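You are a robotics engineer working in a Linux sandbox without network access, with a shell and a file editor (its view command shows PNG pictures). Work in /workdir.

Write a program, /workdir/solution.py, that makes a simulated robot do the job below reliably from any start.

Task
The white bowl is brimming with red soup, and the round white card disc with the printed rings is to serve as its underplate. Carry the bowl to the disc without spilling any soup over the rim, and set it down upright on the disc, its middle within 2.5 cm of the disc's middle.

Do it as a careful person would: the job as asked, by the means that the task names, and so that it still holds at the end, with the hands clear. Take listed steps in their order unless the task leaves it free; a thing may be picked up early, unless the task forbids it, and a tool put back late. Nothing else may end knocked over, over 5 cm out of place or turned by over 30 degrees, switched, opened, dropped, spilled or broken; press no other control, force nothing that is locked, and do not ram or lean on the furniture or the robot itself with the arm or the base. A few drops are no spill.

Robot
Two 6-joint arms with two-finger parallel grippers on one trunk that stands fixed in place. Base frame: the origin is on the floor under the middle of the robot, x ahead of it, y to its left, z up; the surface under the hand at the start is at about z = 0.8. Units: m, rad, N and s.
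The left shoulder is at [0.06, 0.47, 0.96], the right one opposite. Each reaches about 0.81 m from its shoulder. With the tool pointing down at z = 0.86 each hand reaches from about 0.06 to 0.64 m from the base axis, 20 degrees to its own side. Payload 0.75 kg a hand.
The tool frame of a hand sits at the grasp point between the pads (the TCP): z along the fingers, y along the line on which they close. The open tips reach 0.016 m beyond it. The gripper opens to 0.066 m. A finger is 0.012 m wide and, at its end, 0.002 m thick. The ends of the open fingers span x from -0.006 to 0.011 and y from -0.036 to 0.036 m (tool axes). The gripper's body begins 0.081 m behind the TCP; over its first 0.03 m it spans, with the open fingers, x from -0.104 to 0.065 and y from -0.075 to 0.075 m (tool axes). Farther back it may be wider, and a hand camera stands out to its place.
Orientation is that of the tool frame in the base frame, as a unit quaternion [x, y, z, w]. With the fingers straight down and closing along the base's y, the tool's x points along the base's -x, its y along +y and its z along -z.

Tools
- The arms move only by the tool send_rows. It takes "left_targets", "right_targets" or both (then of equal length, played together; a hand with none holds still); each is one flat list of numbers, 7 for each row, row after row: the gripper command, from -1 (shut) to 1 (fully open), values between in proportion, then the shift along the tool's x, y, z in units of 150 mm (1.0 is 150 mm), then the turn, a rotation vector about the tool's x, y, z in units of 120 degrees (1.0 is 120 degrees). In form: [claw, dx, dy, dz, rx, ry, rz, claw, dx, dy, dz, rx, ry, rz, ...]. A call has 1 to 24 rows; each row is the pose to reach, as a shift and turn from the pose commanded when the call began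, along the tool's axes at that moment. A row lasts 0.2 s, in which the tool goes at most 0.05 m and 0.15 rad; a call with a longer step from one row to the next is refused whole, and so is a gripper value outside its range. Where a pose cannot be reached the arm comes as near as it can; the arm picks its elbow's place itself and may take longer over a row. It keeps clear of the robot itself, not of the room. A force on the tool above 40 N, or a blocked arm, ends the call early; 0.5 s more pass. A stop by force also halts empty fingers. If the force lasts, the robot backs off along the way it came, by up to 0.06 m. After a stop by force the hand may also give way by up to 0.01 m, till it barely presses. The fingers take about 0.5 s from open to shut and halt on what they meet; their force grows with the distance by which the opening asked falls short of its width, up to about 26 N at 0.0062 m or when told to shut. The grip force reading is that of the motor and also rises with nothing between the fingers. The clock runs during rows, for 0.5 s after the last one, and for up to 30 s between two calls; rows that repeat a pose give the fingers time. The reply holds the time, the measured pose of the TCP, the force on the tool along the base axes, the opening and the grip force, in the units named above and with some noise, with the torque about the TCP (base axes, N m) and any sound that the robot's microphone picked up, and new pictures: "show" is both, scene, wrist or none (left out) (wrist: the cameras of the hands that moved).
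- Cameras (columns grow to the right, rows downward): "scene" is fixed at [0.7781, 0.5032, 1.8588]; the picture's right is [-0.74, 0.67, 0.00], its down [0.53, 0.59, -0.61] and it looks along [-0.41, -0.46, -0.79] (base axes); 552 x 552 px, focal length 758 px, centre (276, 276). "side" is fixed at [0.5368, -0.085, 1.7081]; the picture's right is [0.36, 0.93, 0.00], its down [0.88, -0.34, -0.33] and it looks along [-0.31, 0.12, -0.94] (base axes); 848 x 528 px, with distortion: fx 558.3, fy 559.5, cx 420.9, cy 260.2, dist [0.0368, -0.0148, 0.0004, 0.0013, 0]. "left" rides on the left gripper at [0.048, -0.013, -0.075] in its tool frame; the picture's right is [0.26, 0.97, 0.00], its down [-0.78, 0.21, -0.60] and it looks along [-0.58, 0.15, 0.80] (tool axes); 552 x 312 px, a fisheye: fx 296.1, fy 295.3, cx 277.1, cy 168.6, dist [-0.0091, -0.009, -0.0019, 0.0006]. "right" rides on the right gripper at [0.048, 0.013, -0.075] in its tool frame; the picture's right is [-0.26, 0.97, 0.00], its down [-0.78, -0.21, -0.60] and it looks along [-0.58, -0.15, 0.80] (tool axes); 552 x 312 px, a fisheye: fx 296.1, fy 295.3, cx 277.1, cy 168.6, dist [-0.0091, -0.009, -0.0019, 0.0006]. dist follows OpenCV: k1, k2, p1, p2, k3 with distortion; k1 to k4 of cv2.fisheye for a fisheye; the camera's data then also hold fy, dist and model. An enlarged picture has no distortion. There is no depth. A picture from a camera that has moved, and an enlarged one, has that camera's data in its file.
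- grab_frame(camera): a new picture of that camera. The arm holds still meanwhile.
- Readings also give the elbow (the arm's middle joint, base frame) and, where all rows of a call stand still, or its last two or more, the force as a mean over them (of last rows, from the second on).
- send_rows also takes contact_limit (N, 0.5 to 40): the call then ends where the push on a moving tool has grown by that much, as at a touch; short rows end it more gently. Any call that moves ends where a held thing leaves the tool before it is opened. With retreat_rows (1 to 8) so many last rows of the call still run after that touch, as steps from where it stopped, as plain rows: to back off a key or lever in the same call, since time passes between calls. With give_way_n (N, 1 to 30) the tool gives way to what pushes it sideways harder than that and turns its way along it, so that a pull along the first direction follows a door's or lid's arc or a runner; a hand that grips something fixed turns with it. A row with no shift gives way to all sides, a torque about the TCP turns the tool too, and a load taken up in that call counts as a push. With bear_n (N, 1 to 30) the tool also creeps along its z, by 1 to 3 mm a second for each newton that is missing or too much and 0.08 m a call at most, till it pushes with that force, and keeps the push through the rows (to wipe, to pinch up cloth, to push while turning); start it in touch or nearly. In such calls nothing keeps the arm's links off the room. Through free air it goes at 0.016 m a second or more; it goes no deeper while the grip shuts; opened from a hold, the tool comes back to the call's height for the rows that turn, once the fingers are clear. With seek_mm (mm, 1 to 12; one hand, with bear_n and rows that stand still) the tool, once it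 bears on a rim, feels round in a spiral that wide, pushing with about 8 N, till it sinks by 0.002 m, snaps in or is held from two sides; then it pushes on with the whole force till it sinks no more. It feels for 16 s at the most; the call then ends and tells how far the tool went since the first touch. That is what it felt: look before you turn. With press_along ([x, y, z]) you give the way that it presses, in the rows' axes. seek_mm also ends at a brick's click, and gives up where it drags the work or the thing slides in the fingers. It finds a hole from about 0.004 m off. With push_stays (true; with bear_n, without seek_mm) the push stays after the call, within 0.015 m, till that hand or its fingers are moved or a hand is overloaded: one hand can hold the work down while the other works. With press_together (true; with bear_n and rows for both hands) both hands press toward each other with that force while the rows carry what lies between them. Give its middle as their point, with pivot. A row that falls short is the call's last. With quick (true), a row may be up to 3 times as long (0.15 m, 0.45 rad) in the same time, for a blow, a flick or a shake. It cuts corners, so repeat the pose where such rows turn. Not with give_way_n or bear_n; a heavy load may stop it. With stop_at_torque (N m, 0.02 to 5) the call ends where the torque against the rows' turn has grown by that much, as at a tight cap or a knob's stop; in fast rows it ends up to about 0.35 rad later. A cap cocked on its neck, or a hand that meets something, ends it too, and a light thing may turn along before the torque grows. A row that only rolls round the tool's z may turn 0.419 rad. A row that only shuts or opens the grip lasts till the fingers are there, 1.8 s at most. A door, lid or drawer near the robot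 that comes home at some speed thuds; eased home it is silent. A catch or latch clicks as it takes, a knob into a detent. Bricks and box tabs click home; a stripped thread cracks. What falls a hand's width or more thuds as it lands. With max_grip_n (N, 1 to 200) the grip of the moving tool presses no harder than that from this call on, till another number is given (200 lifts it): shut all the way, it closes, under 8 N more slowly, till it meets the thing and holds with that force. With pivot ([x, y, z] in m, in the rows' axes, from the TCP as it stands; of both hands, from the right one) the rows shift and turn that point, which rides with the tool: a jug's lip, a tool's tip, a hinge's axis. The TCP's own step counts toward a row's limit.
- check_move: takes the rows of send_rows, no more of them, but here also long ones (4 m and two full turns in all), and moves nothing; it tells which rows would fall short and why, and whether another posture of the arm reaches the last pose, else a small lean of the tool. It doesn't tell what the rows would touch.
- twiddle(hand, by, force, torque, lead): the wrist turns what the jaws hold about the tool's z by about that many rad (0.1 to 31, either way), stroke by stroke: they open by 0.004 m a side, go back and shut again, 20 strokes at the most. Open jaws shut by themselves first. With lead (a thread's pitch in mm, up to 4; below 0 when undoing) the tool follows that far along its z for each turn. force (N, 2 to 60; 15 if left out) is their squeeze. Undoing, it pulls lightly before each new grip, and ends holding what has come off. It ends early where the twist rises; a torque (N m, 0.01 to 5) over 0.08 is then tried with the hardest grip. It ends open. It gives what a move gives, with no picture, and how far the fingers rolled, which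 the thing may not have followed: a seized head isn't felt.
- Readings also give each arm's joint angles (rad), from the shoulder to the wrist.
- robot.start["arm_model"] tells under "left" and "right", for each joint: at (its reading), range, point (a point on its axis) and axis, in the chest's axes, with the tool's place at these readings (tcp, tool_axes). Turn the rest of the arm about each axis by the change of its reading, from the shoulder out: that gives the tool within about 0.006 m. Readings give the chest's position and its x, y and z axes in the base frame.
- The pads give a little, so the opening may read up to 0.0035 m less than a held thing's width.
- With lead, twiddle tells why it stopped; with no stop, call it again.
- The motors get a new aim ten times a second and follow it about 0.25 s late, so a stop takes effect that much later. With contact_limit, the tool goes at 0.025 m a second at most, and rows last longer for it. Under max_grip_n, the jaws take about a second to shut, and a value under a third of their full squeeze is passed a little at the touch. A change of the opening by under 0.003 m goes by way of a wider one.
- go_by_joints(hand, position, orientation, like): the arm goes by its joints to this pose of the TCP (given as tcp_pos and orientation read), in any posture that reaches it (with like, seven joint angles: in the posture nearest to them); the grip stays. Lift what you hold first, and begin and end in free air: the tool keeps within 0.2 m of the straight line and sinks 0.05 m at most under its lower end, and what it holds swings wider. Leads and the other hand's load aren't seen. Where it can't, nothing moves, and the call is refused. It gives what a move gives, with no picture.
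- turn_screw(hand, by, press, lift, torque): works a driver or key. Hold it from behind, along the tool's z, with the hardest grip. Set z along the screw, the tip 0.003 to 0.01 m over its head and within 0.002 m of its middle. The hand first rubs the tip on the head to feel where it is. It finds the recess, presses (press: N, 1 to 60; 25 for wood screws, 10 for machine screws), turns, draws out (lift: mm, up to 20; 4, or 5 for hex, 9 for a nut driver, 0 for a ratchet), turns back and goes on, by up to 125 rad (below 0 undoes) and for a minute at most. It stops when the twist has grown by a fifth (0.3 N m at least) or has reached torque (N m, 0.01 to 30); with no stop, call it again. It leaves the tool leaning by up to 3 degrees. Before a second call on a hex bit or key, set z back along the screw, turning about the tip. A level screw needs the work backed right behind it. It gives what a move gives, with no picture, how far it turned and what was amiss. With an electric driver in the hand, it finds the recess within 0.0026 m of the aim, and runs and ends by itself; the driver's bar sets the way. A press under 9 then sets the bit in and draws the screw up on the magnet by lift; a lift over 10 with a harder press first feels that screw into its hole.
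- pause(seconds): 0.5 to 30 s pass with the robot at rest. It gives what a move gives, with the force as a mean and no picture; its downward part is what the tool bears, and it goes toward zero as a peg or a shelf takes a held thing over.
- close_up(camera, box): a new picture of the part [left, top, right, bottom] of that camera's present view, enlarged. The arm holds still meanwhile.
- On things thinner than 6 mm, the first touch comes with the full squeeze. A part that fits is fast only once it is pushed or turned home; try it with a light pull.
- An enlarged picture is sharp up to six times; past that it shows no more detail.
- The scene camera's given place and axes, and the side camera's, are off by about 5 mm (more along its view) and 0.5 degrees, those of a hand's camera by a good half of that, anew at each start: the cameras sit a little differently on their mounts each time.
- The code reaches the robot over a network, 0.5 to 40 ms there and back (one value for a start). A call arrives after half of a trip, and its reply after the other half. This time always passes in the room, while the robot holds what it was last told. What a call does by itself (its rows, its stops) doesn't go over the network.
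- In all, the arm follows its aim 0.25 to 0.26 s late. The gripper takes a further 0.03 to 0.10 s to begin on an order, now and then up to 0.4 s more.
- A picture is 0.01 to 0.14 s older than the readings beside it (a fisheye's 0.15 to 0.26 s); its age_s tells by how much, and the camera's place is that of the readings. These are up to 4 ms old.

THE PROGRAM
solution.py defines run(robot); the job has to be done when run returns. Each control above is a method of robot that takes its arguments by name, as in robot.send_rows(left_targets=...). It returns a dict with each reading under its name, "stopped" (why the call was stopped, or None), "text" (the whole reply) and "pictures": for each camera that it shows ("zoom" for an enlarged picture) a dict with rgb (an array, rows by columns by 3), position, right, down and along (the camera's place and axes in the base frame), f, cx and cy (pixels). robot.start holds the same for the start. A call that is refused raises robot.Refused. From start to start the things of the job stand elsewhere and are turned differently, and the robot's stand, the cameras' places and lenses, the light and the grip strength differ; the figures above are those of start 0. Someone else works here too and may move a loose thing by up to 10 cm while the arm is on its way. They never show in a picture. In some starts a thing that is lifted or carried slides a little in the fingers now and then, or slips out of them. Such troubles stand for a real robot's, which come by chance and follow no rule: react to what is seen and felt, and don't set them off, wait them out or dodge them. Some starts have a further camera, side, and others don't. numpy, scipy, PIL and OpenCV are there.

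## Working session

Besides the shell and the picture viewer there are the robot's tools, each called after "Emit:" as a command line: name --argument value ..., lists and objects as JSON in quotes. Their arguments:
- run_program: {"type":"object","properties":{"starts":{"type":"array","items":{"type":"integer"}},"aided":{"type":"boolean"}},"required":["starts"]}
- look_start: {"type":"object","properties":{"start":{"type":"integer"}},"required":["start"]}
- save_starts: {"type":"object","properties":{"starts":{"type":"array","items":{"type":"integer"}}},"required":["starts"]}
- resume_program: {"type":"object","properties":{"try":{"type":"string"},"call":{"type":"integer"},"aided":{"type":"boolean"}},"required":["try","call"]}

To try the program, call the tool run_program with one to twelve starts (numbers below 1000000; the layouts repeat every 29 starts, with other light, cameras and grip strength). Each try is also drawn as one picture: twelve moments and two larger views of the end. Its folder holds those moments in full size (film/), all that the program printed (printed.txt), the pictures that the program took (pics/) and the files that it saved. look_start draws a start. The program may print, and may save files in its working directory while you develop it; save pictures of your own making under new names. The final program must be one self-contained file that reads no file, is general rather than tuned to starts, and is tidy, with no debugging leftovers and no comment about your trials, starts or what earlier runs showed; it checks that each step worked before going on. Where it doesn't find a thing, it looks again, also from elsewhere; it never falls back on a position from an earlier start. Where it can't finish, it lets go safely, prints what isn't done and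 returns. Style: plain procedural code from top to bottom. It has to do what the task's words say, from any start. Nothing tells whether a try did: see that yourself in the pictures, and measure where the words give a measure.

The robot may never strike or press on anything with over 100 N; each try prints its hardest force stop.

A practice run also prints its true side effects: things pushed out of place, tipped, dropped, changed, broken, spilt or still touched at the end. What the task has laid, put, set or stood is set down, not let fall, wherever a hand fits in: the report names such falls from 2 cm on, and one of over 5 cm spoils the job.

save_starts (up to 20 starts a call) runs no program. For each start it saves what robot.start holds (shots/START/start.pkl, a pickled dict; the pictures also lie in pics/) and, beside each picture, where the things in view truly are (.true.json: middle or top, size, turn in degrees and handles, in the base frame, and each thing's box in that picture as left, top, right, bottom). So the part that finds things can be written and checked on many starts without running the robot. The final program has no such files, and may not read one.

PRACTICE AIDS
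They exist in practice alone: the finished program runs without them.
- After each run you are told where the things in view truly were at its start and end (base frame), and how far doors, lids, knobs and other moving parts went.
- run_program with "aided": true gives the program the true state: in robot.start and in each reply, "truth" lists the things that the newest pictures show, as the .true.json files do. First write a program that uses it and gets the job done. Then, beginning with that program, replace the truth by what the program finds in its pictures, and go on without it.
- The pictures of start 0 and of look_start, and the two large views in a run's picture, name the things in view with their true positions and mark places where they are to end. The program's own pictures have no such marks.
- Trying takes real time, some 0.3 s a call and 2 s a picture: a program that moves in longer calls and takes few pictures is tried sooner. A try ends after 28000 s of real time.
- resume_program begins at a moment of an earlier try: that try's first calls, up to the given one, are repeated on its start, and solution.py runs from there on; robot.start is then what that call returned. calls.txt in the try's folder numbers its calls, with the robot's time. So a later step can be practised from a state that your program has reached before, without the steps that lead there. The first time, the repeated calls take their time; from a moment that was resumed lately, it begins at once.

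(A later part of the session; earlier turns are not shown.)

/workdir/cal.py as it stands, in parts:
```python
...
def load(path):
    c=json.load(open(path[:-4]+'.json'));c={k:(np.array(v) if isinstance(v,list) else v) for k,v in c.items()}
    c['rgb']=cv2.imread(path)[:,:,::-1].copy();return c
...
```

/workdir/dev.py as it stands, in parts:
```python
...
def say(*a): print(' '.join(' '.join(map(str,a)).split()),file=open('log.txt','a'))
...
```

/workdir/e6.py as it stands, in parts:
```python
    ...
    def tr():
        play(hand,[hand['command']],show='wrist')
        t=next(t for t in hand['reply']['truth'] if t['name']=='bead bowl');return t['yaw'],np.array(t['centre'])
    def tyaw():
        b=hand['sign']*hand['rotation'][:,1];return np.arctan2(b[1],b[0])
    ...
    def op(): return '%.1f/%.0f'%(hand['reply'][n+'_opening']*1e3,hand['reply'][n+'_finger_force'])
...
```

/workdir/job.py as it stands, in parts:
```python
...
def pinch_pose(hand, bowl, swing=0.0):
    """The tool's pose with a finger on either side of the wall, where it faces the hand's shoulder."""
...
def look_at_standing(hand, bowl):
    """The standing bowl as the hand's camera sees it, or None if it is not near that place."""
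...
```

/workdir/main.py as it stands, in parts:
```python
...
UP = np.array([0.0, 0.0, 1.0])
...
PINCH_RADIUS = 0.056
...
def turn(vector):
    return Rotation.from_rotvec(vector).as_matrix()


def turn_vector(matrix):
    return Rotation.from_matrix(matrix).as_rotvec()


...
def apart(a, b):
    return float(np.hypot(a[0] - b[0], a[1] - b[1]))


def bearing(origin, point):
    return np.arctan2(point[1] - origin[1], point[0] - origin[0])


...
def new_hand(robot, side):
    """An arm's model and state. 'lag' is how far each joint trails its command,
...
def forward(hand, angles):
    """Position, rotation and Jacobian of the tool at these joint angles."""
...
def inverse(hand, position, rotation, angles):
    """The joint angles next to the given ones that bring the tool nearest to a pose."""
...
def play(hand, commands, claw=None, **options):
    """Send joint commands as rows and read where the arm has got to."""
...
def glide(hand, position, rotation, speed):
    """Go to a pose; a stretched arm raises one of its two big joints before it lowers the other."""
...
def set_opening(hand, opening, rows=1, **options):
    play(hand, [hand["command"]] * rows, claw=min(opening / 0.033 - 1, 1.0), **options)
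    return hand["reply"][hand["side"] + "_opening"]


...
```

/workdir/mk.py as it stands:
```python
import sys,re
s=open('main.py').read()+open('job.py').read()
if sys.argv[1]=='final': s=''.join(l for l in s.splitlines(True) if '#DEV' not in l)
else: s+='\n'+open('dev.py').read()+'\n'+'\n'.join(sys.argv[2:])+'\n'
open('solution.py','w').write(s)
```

Emit:
run_program --starts '[10,2]' --aided true

```text
start 10: the program ran to its end; ended at 302 s after 250 calls; force stops 0; side effects: spilled 30 ml or g; spilled 30 ml, and the words allow no drop; bead bowl is still touched; bead bowl was dragged, not carried; something was spilt; picture: runs/018_start10/film.png
truly, at the start (base frame, m): bead bowl middle [0.424, -0.229, 0.826], turned 161.0 degrees; braiding disc middle [0.555, -0.004, 0.801], turned 37.0 degrees; steel bench block middle [0.545, -0.52, 0.81], turned -85.0 degrees; leather tag middle [0.662, -0.474, 0.801], turned -96.0 degrees; copper blank middle [0.615, -0.525, 0.801], turned -90.0 degrees; gift box lid middle [0.545, 0.305, 0.824], turned -86.0 degrees; gift box middle [0.545, 0.305, 0.815], turned -86.0 degrees; leather tag middle [0.7, -0.47, 0.801], turned -82.0 degrees; eye pin bag middle [0.718, -0.158, 0.801], turned -90.0 degrees; rubber stamp middle [0.54, -0.63, 0.839], turned -10.0 degrees; crimp tube packet middle [0.703, -0.018, 0.804], turned -90.0 degrees; crimp bead packet middle [0.695, -0.096, 0.802], turned -90.0 degrees; eye pin bag zip middle [0.738, -0.16, 0.801], turned to -0.0 degrees (shut 0.0, open 80.0); dip dish middle [0.655, 0.25, 0.815], turned -90.0 degrees; lid middle [0.825, -0.39, 0.889], turned -90.0 degrees; head pin bag middle [0.731, 0.055, 0.803], turned -90.0 degrees
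truly, at the end (base frame, m): bead bowl middle [0.341, -0.216, 0.826], turned -88.0 degrees; braiding disc middle [0.555, -0.004, 0.801], turned 37.0 degrees; spray bottle middle [0.305, 0.575, 0.935], turned -180.0 degrees; steel bench block middle [0.545, -0.52, 0.81], turned -85.0 degrees; sponge middle [0.415, 0.575, 0.816]; copper blank middle [0.615, -0.525, 0.801], turned -90.0 degrees; eye pin bag middle [0.718, -0.158, 0.801], turned -90.0 degrees; leather tag middle [0.662, -0.474, 0.801], turned -96.0 degrees; crimp bead packet middle [0.695, -0.096, 0.802], turned -90.0 degrees; gift box lid middle [0.545, 0.305, 0.824], turned -86.0 degrees; measuring jug middle [0.335, 0.72, 0.872], turned 110.0 degrees; silver bangle middle [0.545, 0.48, 0.804], turned -90.0 degrees; gift box middle [0.545, 0.305, 0.815], turned -86.0 degrees; eye pin bag zip middle [0.738, -0.16, 0.801], turned to -0.0 degrees (shut 0.0, open 80.0); leather tag middle [0.7, -0.47, 0.801], turned -82.0 degrees; toggle bar middle [0.731, -0.101, 0.802], turned -90.0 degrees
truly, parts that move: eye pin bag zip turns from 0 (shut) to 80 (open) degrees: -0 at the start, -0 to -0 on the way, -0 at the end

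start 2: the program ran to its end; ended at 303 s after 249 calls; force stops 0; side effects: spilled 48 ml or g; spilled 48 ml, and the words allow no drop; bead bowl is still touched; bead bowl was dragged, not carried; something was spilt; picture: runs/018_start2/film.png
truly, at the start (base frame, m): bead bowl middle [0.386, 0.08, 0.826], turned 91.0 degrees; braiding disc middle [0.507, 0.208, 0.801], turned 88.0 degrees; gift box lid middle [0.545, 0.405, 0.824], turned -86.0 degrees; gift box middle [0.545, 0.405, 0.815], turned -86.0 degrees; dip dish middle [0.655, 0.35, 0.815], turned -90.0 degrees; copper wire reel middle [0.64, 0.435, 0.81], turned -90.0 degrees; crimp bead packet middle [0.695, 0.004, 0.802], turned -90.0 degrees; eye pin middle [0.694, -0.059, 0.801], turned -90.0 degrees; crimp tube packet middle [0.703, 0.082, 0.804], turned -90.0 degrees; eye pin bag middle [0.718, -0.058, 0.801], turned -90.0 degrees; tweezers middle [0.712, 0.207, 0.803], turned -90.0 degrees; drop earring middle [0.72, 0.029, 0.806], turned -90.0 degrees; tweezer leg middle [0.723, 0.209, 0.803], turned to -0.0 degrees (shut 0.0, open 8.0); spray bottle middle [0.305, 0.675, 0.935], turned 180.0 degrees; toggle bar middle [0.731, -0.001, 0.802], turned -90.0 degrees; eye pin bag zip middle [0.738, -0.06, 0.801], turned to -0.0 degrees (shut 0.0, open 80.0)
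truly, at the end (base frame, m): bead bowl middle [0.392, 0.08, 0.826], turned 71.0 degrees; braiding disc middle [0.507, 0.208, 0.801], turned 88.0 degrees; gift box lid middle [0.545, 0.405, 0.824], turned -86.0 degrees; gift box middle [0.545, 0.405, 0.815], turned -86.0 degrees; crimp tube packet middle [0.703, 0.082, 0.804], turned -90.0 degrees; crimp bead packet middle [0.695, 0.004, 0.802], turned -90.0 degrees; chasing hammer middle [0.273, -0.647, 0.812], turned 88.0 degrees; head pin bag middle [0.731, 0.155, 0.803], turned -90.0 degrees; tweezers middle [0.712, 0.207, 0.803], turned -90.0 degrees; order card middle [0.385, -0.585, 0.8], turned -87.0 degrees; tweezer leg middle [0.723, 0.209, 0.803], turned to -0.0 degrees (shut 0.0, open 8.0); steel bench block middle [0.545, -0.42, 0.81], turned -85.0 degrees; rubber stamp middle [0.54, -0.53, 0.839], turned -10.0 degrees; eye pin middle [0.694, -0.059, 0.801], turned -90.0 degrees; head pin bag zip middle [0.764, 0.151, 0.803], turned to -0.0 degrees (shut 0.0, open 80.0); eye pin bag middle [0.718, -0.058, 0.801], turned -90.0 degrees
truly, parts that move: tweezer leg turns from 0 (shut) to 8 (open) degrees: -0 at the start, -0 to -0 on the way, -0 at the end; eye pin bag zip turns from 0 (shut) to 80 (open) degrees: -0 at the start, -0 to -0 on the way, -0 at the end; dark bracelet last link turns from 0 (shut) to 100 (open) degrees: -0 at the start, -0 to -0 on the way, -0 at the end; head pin bag zip turns from 0 (shut) to 80 (open) degrees: -0 at the start, -0 to -0 on the way, -0 at the end
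```

```bash
cd /workdir && for s in 10 2; do grep -E "EXP|STOP|^p|shut" runs/018_start$s/log.txt | cut -c1-290; done
```

```text
p0 t24 z840.8 el123 lag [ 0.6 -0.1 0. ] F7/3 op4.1/7 | [ 423 -222 826] 0 169.0
shut t27 z840.7 el123 lag [ 0.6 0. -0.2] F10/2 op3.7/22 | [ 423 -222 826] 0 169.0
EXP range [-175. 175.] 101.0
EXP off 1.8 F3 6.7/4 (d-10/9) 4.0/2 4.5/3 4.7/2 5.4/4 (@6 d-13/12) 6.1/2 6.8/4 7.5/2 (@-3 d-11/11) 8.2/4 8.5/6 9.0/4 (@-12 d-7/8)
EXP off 5.5 F3 7.3/4 (d-5/6) 4.0/2 4.3/4 5.2/3 5.4/4 (@6 d-9/10) 5.9/4 6.0/4 6.0/3 (@-3 d2/4) 5.0/3 5.1/2 5.2/3 (@-12 d13/11)
EXP off 8.9 F3 4.6/3 (d-19/17) 6.2/3 6.5/4 7.1/3 7.5/4 (@6 d-15/14) 8.0/5 8.3/3 9.1/4 (@-3 d-10/11) 9.1/4 9.1/5 9.7/3 (@-12 d-4/6)
EXP off 13.4 F3 4.6/2 (d-15/15) 6.8/4 6.7/4 6.8/4 6.8/4 (@6 d-4/6) 6.2/4 6.1/4 6.2/3 (@-3 d7/4) 6.1/3 6.0/2 5.9/2 (@-12 d18/13)
EXP off -6.3 F3 5.5/3 (d-18/17) 6.1/4 6.4/3 6.9/3 7.3/3 (@6 d-15/13) 7.3/4 6.8/3 7.0/4 (@-3 d-5/4) 7.0/4 7.0/3 7.0/3 (@-12 d3/4)
EXP off -3.2 F3 5.4/3 (d-20/19) 5.4/3 5.4/3 5.5/2 5.4/2 (@6 d-9/10) 5.2/2 5.6/3 5.2/3 (@-3 d-1/4) 5.1/2 5.2/3 5.2/2 (@-12 d8/7)
EXP off 8.5 F5 4.7/5 (d-20/17) 4.8/4 4.8/4 4.7/5 4.7/4 (@6 d0/0) 4.1/4 4.1/4 4.1/4 (@-3 d11/9) 4.3/4 4.2/4 4.3/3 (@-12 d20/18)
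EXP off -7.5 F5 5.4/5 (d-16/15) 5.9/6 5.9/5 6.0/5 6.0/5 (@6 d-2/2) 6.0/6 6.0/6 5.9/5 (@-3 d9/8) 5.5/5 5.6/5 5.6/5 (@-12 d19/18)
EXP off 8.2 F2 4.6/3 (d-19/16) 5.3/4 5.4/4 4.4/2 4.8/4 (@6 d-1/1) 4.8/2 4.9/3 4.7/2 (@-3 d10/8) 4.7/2 4.7/2 4.5/1 (@-12 d21/18)
EXP off -8.1 F2 5.9/3 (d-17/16) 5.4/2 5.6/3 5.7/3 5.7/3 (@6 d0/1) 6.1/3 6.0/2 6.1/3 (@-3 d5/5) 6.3/3 6.2/4 6.6/4 (@-12 d12/10)
p0 t26 z843.1 el107 lag [ 0.5 -0. -0.2] F5/5 op3.9/4 | [386 78 826] 0 89.0
shut t29 z843.1 el107 lag [ 0.5 0.1 -0.3] F9/1 op3.6/33 | [386 78 826] 0 89.0
EXP range [-175. 175.] 87.0
STOPPED stopped in row 3 (left hand): the held thing left the tool; the commanded pose is now the measured one
EXP off 0.6 F3 10.0/2 (d4/6) 4.6/4 4.5/2 3.8/4 4.0/4 (@6 d16/15) 4.2/4 4.2/4 4.1/5 (@-3 d7/9) 4.6/6 4.7/4 4.1/2 (@-12 d-3/4)
EXP off 5.0 F3 5.3/4 (d29/26) 6.3/6 6.6/4 7.3/5 7.3/5 (@6 d20/20) 7.3/4 7.2/4 6.6/4 (@-3 d11/12) 6.5/5 7.0/4 6.8/4 (@-12 d1/3)
EXP off 8.7 F3 5.2/4 (d24/21) 6.1/4 6.1/4 6.1/4 6.1/4 (@6 d16/15) 6.1/4 6.1/4 6.0/4 (@-3 d6/7) 6.0/4 6.0/4 6.0/3 (@-12 d-3/5)
EXP off 12.9 F3 5.4/6 (d21/22) 5.7/6 6.1/4 6.2/4 6.4/5 (@6 d11/15) 6.6/4 7.2/4 7.5/6 (@-3 d8/12) 7.3/5 7.4/4 7.5/5 (@-12 d2/8)
EXP off -7.4 F3 5.2/4 (d26/21) 5.8/4 6.2/4 6.0/4 6.2/5 (@6 d13/11) 6.1/5 6.1/4 6.1/4 (@-3 d3/2) 6.2/4 5.8/4 6.1/5 (@-12 d-6/6)
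EXP off -2.9 F3 5.5/5 (d32/26) 5.4/6 6.0/4 6.1/4 6.3/4 (@6 d19/14) 6.1/4 6.2/6 6.5/5 (@-3 d12/8) 6.5/5 6.6/4 7.0/5 (@-12 d5/3)
EXP off 8.5 F5 5.6/7 (d29/28) 5.7/7 5.7/7 5.7/7 5.7/7 (@6 d14/16) 5.7/8 5.7/7 5.7/8 (@-3 d4/8) 5.7/7 5.6/6 5.6/6 (@-12 d-6/5)
EXP off -7.0 F5 4.9/7 (d23/26) 4.9/7 4.9/6 4.9/6 4.9/6 (@6 d5/11) 4.9/7 4.9/7 4.9/6 (@-3 d-4/7) 4.9/5 4.9/6 4.9/6 (@-12 d-13/12)
EXP off 8.2 F2 4.5/1 (d35/33) 4.6/3 4.5/2 4.5/2 4.5/1 (@6 d17/19) 4.5/2 4.5/2 4.5/2 (@-3 d7/11) 4.6/2 4.6/2 4.6/2 (@-12 d-2/6)
EXP off -7.1 F2 5.6/5 (d34/36) 6.1/4 6.2/4 6.0/4 6.0/4 (@6 d25/29) 6.0/4 6.0/4 6.0/4 (@-3 d17/22) 6.5/4 6.5/4 5.9/3 (@-12 d7/13)
```

```bash
cd /workdir && python3 - <<'EOF'
s=open('e6.py').read()
a=s.index("    M={");
s=s[:a]+'''    def yaw(by):
        t=turn(bowl['normal']*np.radians(by))
        glide(hand,pivot,t@R0,0.04)
    def d():
        play(hand,[hand['command']],show='wrist')
        t=next(t for t in hand['reply']['truth'] if t['name']=='bead bowl');st.append((t['yaw'],np.array(t['centre'])))
        return '(d%d/%.0f t%d z%.0f)'%((st[-1][0]-st[-2][0]+180)%360-180,np.linalg.norm(st[-1][1]-st[-2][1])*1e3,t['tilt'],(hand['position'][2]-pivot[2])*1e3)
    sg=1
    for off in (0,4,8,10,13,-10,-8,-4,8,-8,6,-6):
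        sg=-sg
        set_opening(hand,0.012,max_grip_n=200)
        set_opening(hand,0.026)
        y,_=tr()
        want=psi0+np.radians((y-y0+180)%360-180+off)
        for k in range(2):
            b=look_at_standing(hand,bowl)
            if b: bowl=b
            p,R=pinch_pose(hand,bowl,want-bearing(bowl['centre'],hand['shoulder']))
            glide(hand,p,R,0.03)
        y,c=tr();st=[(y,c)];real=np.degrees((tyaw()-psi0+np.pi)%(2*np.pi)-np.pi)-((y-y0+180)%360-180)
        pivot,R0=hand['position'],hand['rotation']
        set_opening(hand,0.012);set_opening(hand,0.0068,rows=2);out=[op(),d()]
        yaw(27*sg);g=hand['reply'][n+'_opening'];out+=[op(),d(),op()]
        g=(g+hand['reply'][n+'_opening'])/2
        got=np.degrees(turn_vector(hand['rotation']@R0.T)@bowl['normal'])
        back=np.degrees(np.arctan((g-.0037)/.012))
        yaw(got-back*sg);out+=['got %.1f back %.1f/%.1f'%(got,back,got-np.degrees(turn_vector(hand['rotation']@R0.T)@bowl['normal'])),op(),d()]
        set_opening(hand,0,rows=2,max_grip_n=3);out+=[op(),d()]
        set_opening(hand,0,rows=2,max_grip_n=12);set_opening(hand,0,rows=2,max_grip_n=200);out+=[op(),d()]
        say('EXP off %.0f sg%d'%(real,sg),*out)
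'''
open('e11.py','w').write(s)
EOF
python3 mk.py dev "ZOOM=False" "$(cat e11.py)"
```

```text
(no output)
```

Emit:
run_program --starts '[10,2]' --aided true

```text
start 10: the program ran to its end; ended at 343 s after 259 calls; force stops 0; side effects: spilled 38 ml or g; spilled 38 ml, and the words allow no drop; bead bowl is still touched; something was spilt; picture: runs/019_start10/film.png
truly, at the start (base frame, m): bead bowl middle [0.424, -0.229, 0.826], turned 161.0 degrees; braiding disc middle [0.555, -0.004, 0.801], turned 37.0 degrees; steel bench block middle [0.545, -0.52, 0.81], turned -85.0 degrees; leather tag middle [0.662, -0.474, 0.801], turned -96.0 degrees; copper blank middle [0.615, -0.525, 0.801], turned -90.0 degrees; gift box lid middle [0.545, 0.305, 0.824], turned -86.0 degrees; gift box middle [0.545, 0.305, 0.815], turned -86.0 degrees; leather tag middle [0.7, -0.47, 0.801], turned -82.0 degrees; eye pin bag middle [0.718, -0.158, 0.801], turned -90.0 degrees; rubber stamp middle [0.54, -0.63, 0.839], turned -10.0 degrees; crimp tube packet middle [0.703, -0.018, 0.804], turned -90.0 degrees; crimp bead packet middle [0.695, -0.096, 0.802], turned -90.0 degrees; eye pin bag zip middle [0.738, -0.16, 0.801], turned to -0.0 degrees (shut 0.0, open 80.0); dip dish middle [0.655, 0.25, 0.815], turned -90.0 degrees; lid middle [0.825, -0.39, 0.889], turned -90.0 degrees; head pin bag middle [0.731, 0.055, 0.803], turned -90.0 degrees
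truly, at the end (base frame, m): bead bowl middle [0.371, -0.195, 0.826], turned -131.0 degrees; braiding disc middle [0.555, -0.004, 0.801], turned 37.0 degrees; spray bottle middle [0.305, 0.575, 0.935], turned -180.0 degrees; steel bench block middle [0.545, -0.52, 0.81], turned -85.0 degrees; sponge middle [0.415, 0.575, 0.816]; eye pin bag middle [0.718, -0.158, 0.801], turned -90.0 degrees; crimp bead packet middle [0.695, -0.096, 0.802], turned -90.0 degrees; gift box lid middle [0.545, 0.305, 0.824], turned -86.0 degrees; measuring jug middle [0.335, 0.72, 0.872], turned 110.0 degrees; copper blank middle [0.615, -0.525, 0.801], turned -90.0 degrees; silver bangle middle [0.545, 0.48, 0.804], turned -90.0 degrees; leather tag middle [0.662, -0.474, 0.801], turned -96.0 degrees; gift box middle [0.545, 0.305, 0.815], turned -86.0 degrees; eye pin bag zip middle [0.738, -0.16, 0.801], turned to -0.0 degrees (shut 0.0, open 80.0); toggle bar middle [0.731, -0.101, 0.802], turned -90.0 degrees; drop earring middle [0.72, -0.07, 0.806], turned -90.0 degrees
truly, parts that move: eye pin bag zip turns from 0 (shut) to 80 (open) degrees: -0 at the start, -0 to -0 on the way, -0 at the end

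start 2: the program ran to its end; ended at 338 s after 259 calls; force stops 0; side effects: spilled 38 ml or g; spilled 38 ml, and the words allow no drop; bead bowl is still touched; bead bowl was dragged, not carried; something was spilt; picture: runs/019_start2/film.png
truly, at the start (base frame, m): bead bowl middle [0.386, 0.08, 0.826], turned 91.0 degrees; braiding disc middle [0.507, 0.208, 0.801], turned 88.0 degrees; gift box lid middle [0.545, 0.405, 0.824], turned -86.0 degrees; gift box middle [0.545, 0.405, 0.815], turned -86.0 degrees; dip dish middle [0.655, 0.35, 0.815], turned -90.0 degrees; copper wire reel middle [0.64, 0.435, 0.81], turned -90.0 degrees; crimp bead packet middle [0.695, 0.004, 0.802], turned -90.0 degrees; eye pin middle [0.694, -0.059, 0.801], turned -90.0 degrees; crimp tube packet middle [0.703, 0.082, 0.804], turned -90.0 degrees; eye pin bag middle [0.718, -0.058, 0.801], turned -90.0 degrees; tweezers middle [0.712, 0.207, 0.803], turned -90.0 degrees; drop earring middle [0.72, 0.029, 0.806], turned -90.0 degrees; tweezer leg middle [0.723, 0.209, 0.803], turned to -0.0 degrees (shut 0.0, open 8.0); spray bottle middle [0.305, 0.675, 0.935], turned 180.0 degrees; toggle bar middle [0.731, -0.001, 0.802], turned -90.0 degrees; eye pin bag zip middle [0.738, -0.06, 0.801], turned to -0.0 degrees (shut 0.0, open 80.0)
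truly, at the end (base frame, m): bead bowl middle [0.339, 0.071, 0.826], turned 34.0 degrees; braiding disc middle [0.507, 0.208, 0.801], turned 88.0 degrees; chasing hammer middle [0.273, -0.647, 0.812], turned 88.0 degrees; gift box lid middle [0.545, 0.405, 0.824], turned -86.0 degrees; gift box middle [0.545, 0.405, 0.815], turned -86.0 degrees; order card middle [0.385, -0.585, 0.8], turned -87.0 degrees; crimp tube packet middle [0.703, 0.082, 0.804], turned -90.0 degrees; steel bench block middle [0.545, -0.42, 0.81], turned -85.0 degrees; crimp bead packet middle [0.695, 0.004, 0.802], turned -90.0 degrees; rubber stamp middle [0.54, -0.53, 0.839], turned -10.0 degrees; head pin bag middle [0.731, 0.155, 0.803], turned -90.0 degrees; tweezers middle [0.712, 0.207, 0.803], turned -90.0 degrees; tweezer leg middle [0.723, 0.209, 0.803], turned to -0.0 degrees (shut 0.0, open 8.0); eye pin middle [0.694, -0.059, 0.801], turned -90.0 degrees; eye pin bag middle [0.718, -0.058, 0.801], turned -90.0 degrees; head pin bag zip middle [0.764, 0.151, 0.803], turned to -0.0 degrees (shut 0.0, open 80.0)
truly, parts that move: tweezer leg turns from 0 (shut) to 8 (open) degrees: -0 at the start, -0 to -0 on the way, -0 at the end; eye pin bag zip turns from 0 (shut) to 80 (open) degrees: -0 at the start, -0 to -0 on the way, -0 at the end; dark bracelet last link turns from 0 (shut) to 100 (open) degrees: -0 at the start, -0 to -0 on the way, -0 at the end; head pin bag zip turns from 0 (shut) to 80 (open) degrees: -0 at the start, -0 to -0 on the way, -0 at the end
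```

```bash
cd /workdir && for s in 10 2; do grep -E "EXP|STOP|^p|shut" runs/019_start$s/log.txt | cut -c1-290; done
```

```text
p0 t24 z840.7 el123 lag [ 0.8 -0.2 0.1] F8/3 op4.1/2 | [ 422 -224 826] 0 169.0
shut t27 z840.7 el122 lag [ 0.7 -0. -0.1] F7/3 op3.7/22 | [ 422 -223 826] 0 169.0
EXP off 1 sg-1 7.2/0 (d0/0 t0 z1) 6.7/2 (d-12/11 t0 z0) 6.7/1 got -26.6 back 14.0/-13.8 5.8/1 (d0/0 t0 z-3) 3.9/2 (d1/2 t0 z-3) 3.9/22 (d0/0 t0 z-3)
EXP off 6 sg1 6.7/0 (d0/0 t0 z0) 7.3/0 (d28/25 t0 z-1) 7.4/1 got 27.0 back 16.9/16.9 7.3/0 (d0/1 t0 z1) 3.9/3 (d-12/11 t0 z1) 3.8/22 (d0/0 t0 z1)
EXP off 9 sg-1 6.6/0 (d0/1 t0 z-1) 7.7/2 (d-6/5 t0 z1) 7.6/3 got -26.7 back 18.2/-18.1 6.7/0 (d1/1 t0 z-3) 4.4/2 (d3/3 t0 z-2) 4.0/22 (d0/1 t0 z-2)
STOPPED stopped in row 10 (right hand): the held thing left the tool; the commanded pose is now the measured one
EXP off 11 sg1 6.3/0 (d0/1 t0 z0) 8.3/4 (d16/16 t0 z-2) 8.3/5 got 27.0 back 21.0/6.1 6.7/1 (d2/1 t0 z-1) 5.2/3 (d10/9 t0 z-1) 4.5/22 (d0/0 t0 z-1)
EXP off 14 sg-1 7.2/0 (d0/0 t0 z0) 6.2/1 (d-17/16 t0 z1) 6.2/1 got -27.2 back 11.8/-11.5 6.2/0 (d0/0 t0 z0) 4.9/3 (d9/7 t0 z-0) 5.2/22 (d0/0 t0 z-0)
EXP off -9 sg1 7.6/0 (d0/1 t0 z1) 6.9/2 (d23/21 t0 z-1) 6.9/2 got 27.3 back 14.9/14.5 6.1/0 (d0/0 t0 z0) 5.2/4 (d-1/1 t0 z0) 5.1/22 (d1/1 t0 z0)
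EXP off -7 sg-1 7.8/0 (d0/0 t0 z0) 6.2/0 (d-19/18 t0 z0) 6.5/0 got -27.2 back 12.5/-12.4 6.4/0 (d0/1 t0 z0) 5.6/2 (d9/9 t0 z0) 5.5/22 (d1/0 t0 z0)
EXP off -3 sg1 6.2/0 (d0/0 t0 z-1) 6.7/1 (d13/13 t0 z-1) 6.7/1 got 26.6 back 14.0/13.8 6.2/0 (d0/1 t0 z-1) 4.0/3 (d-3/3 t0 z-1) 3.6/22 (d0/0 t0 z-1)
EXP off 9 sg-1 6.0/0 (d1/4 t0 z-0) 6.3/1 (d-11/11 t0 z1) 6.2/0 got -26.4 back 12.0/-12.1 6.0/0 (d0/2 t0 z0) 4.0/2 (d5/3 t0 z0) 3.9/22 (d0/1 t0 z0)
EXP off -7 sg1 6.6/0 (d1/1 t0 z-0) 7.5/1 (d16/18 t0 z-1) 7.4/2 got 27.3 back 17.4/16.8 6.9/0 (d0/1 t0 z-0) 5.0/3 (d-7/5 t0 z-0) 4.9/23 (d0/0 t0 z0)
EXP off 6 sg-1 7.8/0 (d0/0 t0 z0) 6.4/0 (d-18/18 t0 z-0) 6.4/0 got -27.0 back 12.7/-12.6 6.4/0 (d0/1 t0 z-0) 4.3/2 (d11/9 t0 z-0) 3.9/22 (d0/1 t0 z-0)
EXP off -6 sg1 7.3/0 (d0/1 t0 z2) 6.5/1 (d19/21 t0 z0) 6.5/1 got 26.8 back 13.1/12.9 6.0/0 (d1/0 t0 z0) 5.0/3 (d-5/3 t0 z0) 4.6/22 (d0/0 t0 z0)
p0 t26 z843.3 el108 lag [ 0.6 -0.1 -0.3] F6/5 op3.9/4 | [385 80 826] 0 89.0
shut t29 z843.2 el107 lag [ 0.4 0.1 -0.4] F9/7 op3.6/33 | [385 79 826] 0 89.0
EXP off 1 sg-1 7.1/0 (d0/1 t0 z1) 6.9/0 (d-15/14 t0 z3) 6.9/0 got -26.5 back 14.9/-14.4 6.8/0 (d0/0 t0 z-2) 3.8/4 (d3/2 t0 z-2) 3.6/33 (d0/1 t0 z-2)
EXP off 4 sg1 7.2/0 (d0/0 t0 z0) 7.3/0 (d19/19 t0 z-1) 7.3/0 got 26.9 back 16.7/16.7 7.3/0 (d0/0 t0 z2) 5.0/4 (d-10/9 t0 z2) 4.3/33 (d0/0 t0 z2)
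STOPPED stopped in row 7 (left hand): the held thing left the tool; the commanded pose is now the measured one
EXP off 8 sg-1 6.3/0 (d0/0 t0 z0) 7.3/3 (d-11/11 t0 z1) 7.3/3 got -26.7 back 16.7/-1.6 6.9/1 (d-1/1 t0 z1) 4.7/4 (d-11/11 t0 z1) 4.5/33 (d1/1 t0 z1)
EXP off 10 sg1 7.1/0 (d0/0 t0 z0) 7.3/0 (d15/16 t0 z1) 7.3/0 got 27.3 back 16.7/17.0 7.4/0 (d0/1 t0 z1) 5.3/4 (d-9/8 t0 z1) 5.2/33 (d0/0 t0 z1)
STOPPED stopped in row 7 (left hand): the held thing left the tool; the commanded pose is now the measured one
EXP off 14 sg-1 6.1/0 (d0/1 t0 z-0) 7.0/4 (d-14/15 t0 z2) 7.0/3 got -26.7 back 15.4/-2.0 6.7/2 (d0/0 t0 z1) 6.7/2 (d0/0 t0 z1) 4.9/32 (d-9/8 t0 z1)
EXP off -10 sg1 6.1/0 (d0/0 t0 z0) 6.0/1 (d16/14 t0 z-3) 6.2/1 got 26.8 back 11.3/11.4 6.2/0 (d-1/1 t0 z1) 4.9/4 (d-4/4 t0 z0) 4.6/33 (d-1/1 t0 z0)
EXP off -8 sg-1 7.2/0 (d0/1 t0 z0) 7.1/1 (d-21/18 t0 z-1) 7.1/1 got -27.2 back 15.8/-16.1 6.5/0 (d0/0 t0 z-1) 3.7/4 (d2/2 t0 z-1) 3.7/33 (d0/0 t0 z-0)
EXP off -4 sg1 6.9/0 (d0/3 t0 z-0) 6.8/0 (d16/17 t0 z2) 6.8/0 got 27.3 back 14.5/14.5 6.8/0 (d0/0 t0 z-1) 4.1/4 (d-7/7 t0 z-1) 3.6/33 (d0/0 t0 z-1)
EXP off 9 sg-1 7.2/0 (d0/2 t0 z0) 6.3/1 (d-16/17 t0 z0) 6.2/0 got -26.8 back 12.0/-11.4 6.2/0 (d0/0 t0 z0) 4.9/4 (d2/2 t0 z1) 4.5/33 (d1/0 t1 z1)
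EXP off -8 sg1 6.5/0 (d0/0 t0 z-0) 6.7/1 (d14/14 t0 z-1) 6.7/1 got 26.9 back 14.0/13.5 6.5/0 (d0/1 t0 z1) 4.2/5 (d-7/7 t0 z1) 3.7/33 (d-1/0 t1 z0)
EXP off 7 sg-1 6.4/0 (d0/1 t0 z-0) 7.1/1 (d-11/11 t0 z-0) 7.1/2 got -27.6 back 15.8/-15.8 7.1/0 (d0/1 t0 z-0) 4.6/4 (d2/2 t0 z0) 4.0/33 (d1/1 t1 z0)
EXP off -6 sg1 7.1/0 (d-1/2 t0 z-0) 8.0/0 (d14/15 t0 z-0) 8.0/0 got 27.0 back 19.7/19.7 7.9/1 (d1/1 t0 z-0) 3.7/14 (d-13/10 t0 z0) 3.7/14 (d0/0 t0 z0)
```

```bash
cd /workdir && python3 - <<'EOF'
s=open('e11.py').read()
a=s.index("    sg=1\n");
s=s[:a]+'''    for off,lean in ((8,9),(-8,9),(9,9),(-7,9),(7,12),(-9,12),(8,12),(-8,12)):
        set_opening(hand,0.012,max_grip_n=200)
        set_opening(hand,0.026)
        y,_=tr()
        want=psi0+np.radians((y-y0+180)%360-180+off)
        for k in range(2):
            b=look_at_standing(hand,bowl)
            if b: bowl=b
            p,R0=pinch_pose(hand,bowl,want-bearing(bowl['centre'],hand['shoulder']))
            pivot=p+0.005*R0[:,2]
            R=R0@turn(np.array([np.radians(lean)*hand['sign'],0,0]))
            if R[2,2]>R0[2,2]: R=R0@turn(np.array([-np.radians(lean)*hand['sign'],0,0]))
            glide(hand,pivot-0.005*R[:,2],R,0.03)
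        y,c=tr();st=[(y,c)];real=np.degrees((tyaw()-psi0+np.pi)%(2*np.pi)-np.pi)-((y-y0+180)%360-180)
        pivot=hand['position']+.005*hand['rotation'][:,2]
        set_opening(hand,0.016);set_opening(hand,0,rows=2,max_grip_n=3);out=[op(),d()]
        glide(hand,pivot-.005*R0[:,2],R0,0.015);out+=['unlean',op(),d()]
        last=hand['reply'][n+'_opening']
        for F in (4,5,6,7,8,10,12,16,200):
            o=set_opening(hand,0,rows=2,max_grip_n=F);out+=[op()]
            if last-o>.00035 or F==200: out+=[d()];last=o
        say('EXP off %.0f lean%d'%(real,lean),*out)
'''
open('e12.py','w').write(s)
EOF
python3 mk.py dev "ZOOM=False" "$(cat e12.py)"
```

```text
(no output)
```

Emit:
run_program --starts '[10,2]' --aided true

```text
start 10: the program ran to its end; ended at 288 s after 224 calls; force stops 0; side effects: bead bowl is still touched; picture: runs/020_start10/film.png
truly, at the start (base frame, m): bead bowl middle [0.424, -0.229, 0.826], turned 161.0 degrees; braiding disc middle [0.555, -0.004, 0.801], turned 37.0 degrees; steel bench block middle [0.545, -0.52, 0.81], turned -85.0 degrees; leather tag middle [0.662, -0.474, 0.801], turned -96.0 degrees; copper blank middle [0.615, -0.525, 0.801], turned -90.0 degrees; gift box lid middle [0.545, 0.305, 0.824], turned -86.0 degrees; gift box middle [0.545, 0.305, 0.815], turned -86.0 degrees; leather tag middle [0.7, -0.47, 0.801], turned -82.0 degrees; eye pin bag middle [0.718, -0.158, 0.801], turned -90.0 degrees; rubber stamp middle [0.54, -0.63, 0.839], turned -10.0 degrees; crimp tube packet middle [0.703, -0.018, 0.804], turned -90.0 degrees; crimp bead packet middle [0.695, -0.096, 0.802], turned -90.0 degrees; eye pin bag zip middle [0.738, -0.16, 0.801], turned to -0.0 degrees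 (shut 0.0, open 80.0); dip dish middle [0.655, 0.25, 0.815], turned -90.0 degrees; lid middle [0.825, -0.39, 0.889], turned -90.0 degrees; head pin bag middle [0.731, 0.055, 0.803], turned -90.0 degrees
truly, at the end (base frame, m): bead bowl middle [0.407, -0.237, 0.826], turned -150.0 degrees; braiding disc middle [0.555, -0.004, 0.801], turned 37.0 degrees; spray bottle middle [0.305, 0.575, 0.935], turned -180.0 degrees; steel bench block middle [0.545, -0.52, 0.81], turned -85.0 degrees; copper blank middle [0.615, -0.525, 0.801], turned -90.0 degrees; leather tag middle [0.662, -0.474, 0.801], turned -96.0 degrees; sponge middle [0.415, 0.575, 0.816]; eye pin bag middle [0.718, -0.158, 0.801], turned -90.0 degrees; leather tag middle [0.7, -0.47, 0.801], turned -82.0 degrees; crimp bead packet middle [0.695, -0.096, 0.802], turned -90.0 degrees; eye pin bag zip middle [0.738, -0.16, 0.801], turned to -0.0 degrees (shut 0.0, open 80.0); rubber stamp middle [0.54, -0.63, 0.839], turned -10.0 degrees; gift box lid middle [0.545, 0.305, 0.824], turned -86.0 degrees; measuring jug middle [0.335, 0.72, 0.872], turned 110.0 degrees; silver bangle middle [0.545, 0.48, 0.804], turned -90.0 degrees; toggle bar middle [0.731, -0.101, 0.802], turned -90.0 degrees
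truly, parts that move: eye pin bag zip turns from 0 (shut) to 80 (open) degrees: -0 at the start, -0 to -0 on the way, -0 at the end; green bag zip turns from 0 (shut) to 80 (open) degrees: -0 at the start, -0 to -0 on the way, -0 at the end

start 2: the program ran to its end; ended at 266 s after 211 calls; force stops 0; side effects: bead bowl is still touched; bead bowl was dragged, not carried; picture: runs/020_start2/film.png
truly, at the start (base frame, m): bead bowl middle [0.386, 0.08, 0.826], turned 91.0 degrees; braiding disc middle [0.507, 0.208, 0.801], turned 88.0 degrees; gift box lid middle [0.545, 0.405, 0.824], turned -86.0 degrees; gift box middle [0.545, 0.405, 0.815], turned -86.0 degrees; dip dish middle [0.655, 0.35, 0.815], turned -90.0 degrees; copper wire reel middle [0.64, 0.435, 0.81], turned -90.0 degrees; crimp bead packet middle [0.695, 0.004, 0.802], turned -90.0 degrees; eye pin middle [0.694, -0.059, 0.801], turned -90.0 degrees; crimp tube packet middle [0.703, 0.082, 0.804], turned -90.0 degrees; eye pin bag middle [0.718, -0.058, 0.801], turned -90.0 degrees; tweezers middle [0.712, 0.207, 0.803], turned -90.0 degrees; drop earring middle [0.72, 0.029, 0.806], turned -90.0 degrees; tweezer leg middle [0.723, 0.209, 0.803], turned to -0.0 degrees (shut 0.0, open 8.0); spray bottle middle [0.305, 0.675, 0.935], turned 180.0 degrees; toggle bar middle [0.731, -0.001, 0.802], turned -90.0 degrees; eye pin bag zip middle [0.738, -0.06, 0.801], turned to -0.0 degrees (shut 0.0, open 80.0)
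truly, at the end (base frame, m): bead bowl middle [0.354, 0.077, 0.826], turned 66.0 degrees; braiding disc middle [0.507, 0.208, 0.801], turned 88.0 degrees; chasing hammer middle [0.273, -0.647, 0.812], turned 88.0 degrees; gift box lid middle [0.545, 0.405, 0.824], turned -86.0 degrees; order card middle [0.385, -0.585, 0.8], turned -87.0 degrees; steel bench block middle [0.545, -0.42, 0.81], turned -85.0 degrees; rubber stamp middle [0.54, -0.53, 0.839], turned -10.0 degrees; crimp tube packet middle [0.703, 0.082, 0.804], turned -90.0 degrees; crimp bead packet middle [0.695, 0.004, 0.802], turned -90.0 degrees; dip dish middle [0.655, 0.35, 0.815], turned -90.0 degrees; head pin bag middle [0.731, 0.155, 0.803], turned -90.0 degrees; tweezers middle [0.712, 0.207, 0.803], turned -90.0 degrees; tweezer leg middle [0.723, 0.209, 0.803], turned to -0.0 degrees (shut 0.0, open 8.0); eye pin middle [0.694, -0.059, 0.801], turned -90.0 degrees; copper blank middle [0.615, -0.425, 0.801], turned -90.0 degrees; eye pin bag middle [0.718, -0.058, 0.801], turned -90.0 degrees
truly, parts that move: tweezer leg turns from 0 (shut) to 8 (open) degrees: -0 at the start, -0 to -0 on the way, -0 at the end; eye pin bag zip turns from 0 (shut) to 80 (open) degrees: -0 at the start, -0 to -0 on the way, -0 at the end; dark bracelet last link turns from 0 (shut) to 100 (open) degrees: -0 at the start, -0 to -0 on the way, -0 at the end
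```

```bash
cd /workdir && for s in 10 2; do grep -E "EXP|STOP|^p|shut" runs/020_start$s/log.txt | cut -c1-290; done
```

```text
p0 t24 z839.5 el123 lag [ 0.7 0.2 -0.1] F6/4 op4.8/3 | [ 421 -226 826] 0 166.0
p5 t30 z838.7 el123 lag [ 0.5 0.1 -0.1] F7/3 op4.8/2 | [ 420 -222 826] 0 171.0
p10 t36 z838.5 el122 lag [ 0.4 -0.1 -0.1] F9/2 op5.7/3 | [ 420 -223 826] 0 170.0
p15 t42 z839.1 el122 lag [ 0.7 -0.2 -0.1] F5/5 op4.0/2 | [ 426 -228 826] 0 160.0
shut t45 z839.0 el122 lag [ 0.6 -0.2 -0.2] F6/6 op4.1/22 | [ 426 -228 826] 0 160.0
EXP off 9 lean9 7.5/4 (d1/1 t0 z6) unlean 4.3/2 (d5/2 t0 z2) 4.2/3 4.2/4 4.2/4 4.2/5 3.8/9 (d2/2 t0 z2) 3.8/9 3.8/11 3.8/13 3.7/22 (d0/0 t0 z2)
EXP off -8 lean9 8.0/10 (d1/1 t0 z5) unlean 5.3/2 (d4/1 t0 z3) 5.2/5 5.2/4 5.4/6 5.4/6 5.4/6 5.3/11 5.3/11 5.3/14 5.1/22 (d1/1 t0 z4)
EXP off 9 lean9 7.0/14 (d1/1 t0 z5) unlean 4.9/2 (d2/0 t0 z3) 4.9/4 4.9/4 4.7/6 4.5/6 (d2/1 t1 z3) 4.0/8 (d2/2 t1 z4) 4.1/12 4.1/11 4.0/13 3.8/22 (d1/1 t1 z4)
EXP off -7 lean9 6.5/14 (d0/1 t0 z5) unlean 5.2/2 (d2/1 t1 z4) 5.2/3 5.1/4 5.6/6 5.6/6 5.1/8 5.0/11 5.0/11 5.0/13 4.8/22 (d-3/2 t1 z5)
EXP off 7 lean12 8.8/3 (d0/1 t0 z5) unlean 4.0/2 (d8/2 t0 z3) 4.0/4 4.0/4 4.0/4 4.0/6 4.0/7 4.1/11 4.1/11 4.1/13 4.0/22 (d0/1 t0 z4)
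EXP off -9 lean12 8.4/11 (d1/1 t0 z6) unlean 5.9/2 (d4/2 t0 z3) 5.8/2 5.8/4 5.8/4 5.4/6 (d0/1 t0 z3) 5.4/6 5.4/10 5.2/11 5.2/13 5.1/22 (d2/1 t0 z4)
EXP off 8 lean12 6.8/10 (d8/7 t0 z5) unlean 4.7/2 (d0/1 t1 z3) 4.7/4 4.7/5 4.7/4 4.2/7 (d0/1 t1 z3) 4.1/9 4.2/8 4.1/11 4.1/13 3.7/22 (d-1/1 t1 z4)
EXP off -8 lean12 9.5/3 (d1/1 t0 z5) unlean 5.5/2 (d9/4 t0 z3) 5.5/5 5.4/4 5.4/6 5.4/6 5.4/7 5.1/11 (d-1/2 t1 z4) 5.1/11 5.1/12 5.1/22 (d-1/0 t1 z4)
p0 t26 z843.8 el108 lag [ 0.4 -0.1 -0.2] F6/4 op3.9/4 | [387 78 826] 0 89.0
shut t29 z843.8 el108 lag [ 0.4 -0. -0.2] F6/4 op3.6/33 | [387 78 826] 0 89.0
STOPPED stopped in row 17 (left hand): the held thing left the tool; the commanded pose is now the measured one
EXP off 8 lean9 7.3/5 (d0/0 t0 z6) unlean 5.3/4 (d0/1 t1 z4) 5.4/4 5.4/4 5.4/4 5.4/4 5.4/7 5.3/10 5.3/10 5.2/16 5.0/34 (d0/1 t1 z4)
STOPPED stopped in row 16 (left hand): the held thing left the tool; the commanded pose is now the measured one
EXP off -8 lean9 6.2/4 (d-1/2 t0 z6) unlean 4.2/32 (d-2/1 t0 z4) 4.9/5 4.9/5 4.9/4 4.9/5 4.9/6 4.8/10 4.8/10 4.6/16 4.7/33 (d0/1 t0 z4)
EXP off 9 lean9 7.2/17 (d0/1 t0 z4) unlean 5.7/2 (d1/1 t0 z3) 5.8/2 5.8/2 5.6/6 5.6/6 5.6/6 5.5/10 5.5/9 5.4/16 (d-1/1 t0 z4) 5.2/33 (d-1/1 t1 z4)
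EXP off -7 lean9 6.1/5 (d-3/1 t1 z6) unlean 4.1/4 (d-2/4 t0 z5) 4.1/4 4.1/4 4.1/4 4.0/7 4.0/6 4.1/10 4.1/10 4.0/16 3.6/33 (d-1/1 t0 z5)
EXP off 7 lean12 7.9/14 (d1/2 t1 z4) unlean 5.3/4 (d1/1 t0 z2) 5.3/4 5.3/4 5.3/4 5.3/6 5.3/6 5.2/10 5.2/10 4.9/16 (d0/1 t0 z3) 4.7/33 (d0/0 t1 z3)
EXP off -9 lean12 8.2/3 (d0/2 t0 z5) unlean 5.0/2 (d-2/4 t0 z4) 5.0/3 5.1/2 5.2/6 5.2/6 5.2/6 4.5/9 (d-1/2 t0 z5) 4.5/12 4.4/16 3.9/33 (d-3/3 t1 z5)
EXP off 8 lean12 6.8/18 (d-1/2 t2 z9) unlean 5.7/3 (d1/3 t0 z6) 5.7/2 5.7/6 5.7/6 5.7/6 5.7/6 5.6/10 5.6/10 5.4/16 5.1/33 (d-2/1 t1 z7)
EXP off -8 lean12 5.7/4 (d-5/2 t2 z8) unlean 4.9/1 (d3/3 t0 z6) 4.9/1 4.8/5 4.6/5 4.6/5 4.7/6 3.9/8 (d-5/4 t0 z6) 3.9/13 3.8/16 3.6/33 (d0/0 t0 z6)
```

```bash
cd /workdir && cat > t20.py <<'EOF'
import pickle
exec(open('main.py').read())
T=pickle.load(open('truth.pkl','rb'))
class R: pass
for s in range(29):
    r=R();r.start=pickle.load(open(f'shots/{s}/start.pkl','rb'))
    H=[new_hand(r,x) for x in('left','right')]
    b,d=T[s][:2];b=np.array(b['centre'] if isinstance(b,dict) else b);d=np.array(d['centre'] if isinstance(d,dict) else d)
    print(s,b[:2].round(3),d[:2].round(3),'bowl L %.3f R %.3f'%tuple(apart(b,h['shoulder']) for h in H),'disc L %.3f R %.3f'%tuple(apart(d,h['shoulder']) for h in H),'len %.2f'%apart(b,d))
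h=H[0];print(h['shoulder'],H[1]['shoulder'])
def pp(h,c,fl):
    back=turn(UP*bearing(c,h['shoulder']))[:,0];al=-np.cos(fl)*UP-np.sin(fl)*back;cl=h['sign']*(np.cos(fl)*back-np.sin(fl)*UP)
    return c+PINCH_RADIUS*back+.006*al,np.stack([np.cross(cl,al),cl,al],1)
for dist in (.3,.34,.58,.6,.62,.635,.65,.665,.68,.695):
    c=h['shoulder']+dist*np.array([.7,-.714,0]);c[2]=.851;o=[]
    for fl,hh in((16,0),(7,0),(16,.1),(16,.045)):
        p,Rr=pp(h,c,np.radians(fl));p=p-hh*Rr[:,2];a=inverse(h,p,Rr,h['angles']);o+=['%.0f(%.0f)'%(np.degrees(a[2]),np.linalg.norm(forward(h,a)[0]-p)*1e3)]
    print(dist,*o)
EOF
python3 t20.py
```

```text
0 [ 0.27  -0.028] [0.518 0.04 ] bowl L 0.540 R 0.489 disc L 0.628 R 0.686 len 0.26
1 [ 0.402 -0.252] [0.446 0.139] bowl L 0.799 R 0.406 disc L 0.508 R 0.721 len 0.39
2 [0.386 0.08 ] [0.507 0.208] bowl L 0.508 R 0.639 disc L 0.518 R 0.812 len 0.18
3 [ 0.259 -0.057] [0.515 0.055] bowl L 0.563 R 0.458 disc L 0.616 R 0.695 len 0.28
4 [ 0.466 -0.122] [0.531 0.119] bowl L 0.718 R 0.535 disc L 0.587 R 0.754 len 0.25
5 [ 0.457 -0.06 ] [0.499 0.096] bowl L 0.662 R 0.571 disc L 0.576 R 0.716 len 0.16
6 [0.37  0.014] [0.5  0.17] bowl L 0.551 R 0.575 disc L 0.533 R 0.777 len 0.20
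7 [ 0.407 -0.082] [0.453 0.121] bowl L 0.652 R 0.521 disc L 0.526 R 0.710 len 0.21
8 [ 0.449 -0.158] [0.504 0.073] bowl L 0.739 R 0.499 disc L 0.596 R 0.701 len 0.24
9 [0.344 0.009] [0.545 0.172] bowl L 0.541 R 0.557 disc L 0.569 R 0.805 len 0.26
10 [ 0.424 -0.229] [ 0.555 -0.004] bowl L 0.788 R 0.437 disc L 0.685 R 0.680 len 0.26
11 [ 0.369 -0.291] [0.465 0.094] bowl L 0.821 R 0.357 disc L 0.553 R 0.694 len 0.40
12 [0.38  0.018] [0.59  0.157] bowl L 0.554 R 0.583 disc L 0.616 R 0.821 len 0.25
13 [ 0.326 -0.038] [0.48  0.032] bowl L 0.573 R 0.508 disc L 0.607 R 0.655 len 0.17
14 [ 0.455 -0.067] [0.571 0.071] bowl L 0.666 R 0.564 disc L 0.648 R 0.744 len 0.18
15 [ 0.366 -0.117] [0.507 0.1  ] bowl L 0.662 R 0.467 disc L 0.580 R 0.724 len 0.26
16 [ 0.487 -0.023] [0.542 0.008] bowl L 0.652 R 0.618 disc L 0.668 R 0.679 len 0.06
17 [ 0.518 -0.089] [0.629 0.045] bowl L 0.722 R 0.596 disc L 0.710 R 0.768 len 0.17
18 [0.362 0.019] [0.557 0.131] bowl L 0.543 R 0.575 disc L 0.601 R 0.780 len 0.22
19 [ 0.322 -0.203] [0.502 0.033] bowl L 0.722 R 0.374 disc L 0.622 R 0.669 len 0.30
20 [ 0.354 -0.295] [0.491 0.047] bowl L 0.819 R 0.342 disc L 0.604 R 0.673 len 0.37
21 [ 0.454 -0.054] [0.648 0.108] bowl L 0.656 R 0.573 disc L 0.690 R 0.824 len 0.25
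22 [ 0.486 -0.106] [0.549 0.052] bowl L 0.716 R 0.560 disc L 0.643 R 0.715 len 0.17
23 [ 0.519 -0.19 ] [0.552 0.047] bowl L 0.804 R 0.538 disc L 0.649 R 0.714 len 0.24
24 [0.435 0.026] [0.546 0.17 ] bowl L 0.581 R 0.622 disc L 0.571 R 0.804 len 0.18
25 [ 0.362 -0.146] [0.477 0.107] bowl L 0.686 R 0.443 disc L 0.553 R 0.712 len 0.28
26 [ 0.297 -0.178] [0.446 0.168] bowl L 0.690 R 0.376 disc L 0.490 R 0.745 len 0.38
27 [ 0.334 -0.144] [0.483 0.045] bowl L 0.672 R 0.426 disc L 0.600 R 0.666 len 0.24
28 [ 0.45  -0.068] [0.502 0.102] bowl L 0.664 R 0.560 disc L 0.575 R 0.723 len 0.18
[0.060094 0.469988 0.9601  ] [ 0.059906 -0.470012  0.9601  ]
0.3 152(0) 145(0) 145(0) 150(0)
0.34 144(0) 138(0) 139(0) 143(0)
0.58 87(0) 78(0) 88(0) 88(0)
0.6 81(0) 70(0) 82(0) 82(0)
0.62 74(0) 62(0) 75(0) 76(0)
0.635 69(0) 55(0) 70(0) 70(0)
0.65 63(0) 47(0) 65(0) 64(0)
0.665 56(0) 37(0) 58(0) 58(0)
0.68 48(0) 11(8) 51(0) 50(0)
0.695 37(0) 11(137) 42(0) 41(0)
```

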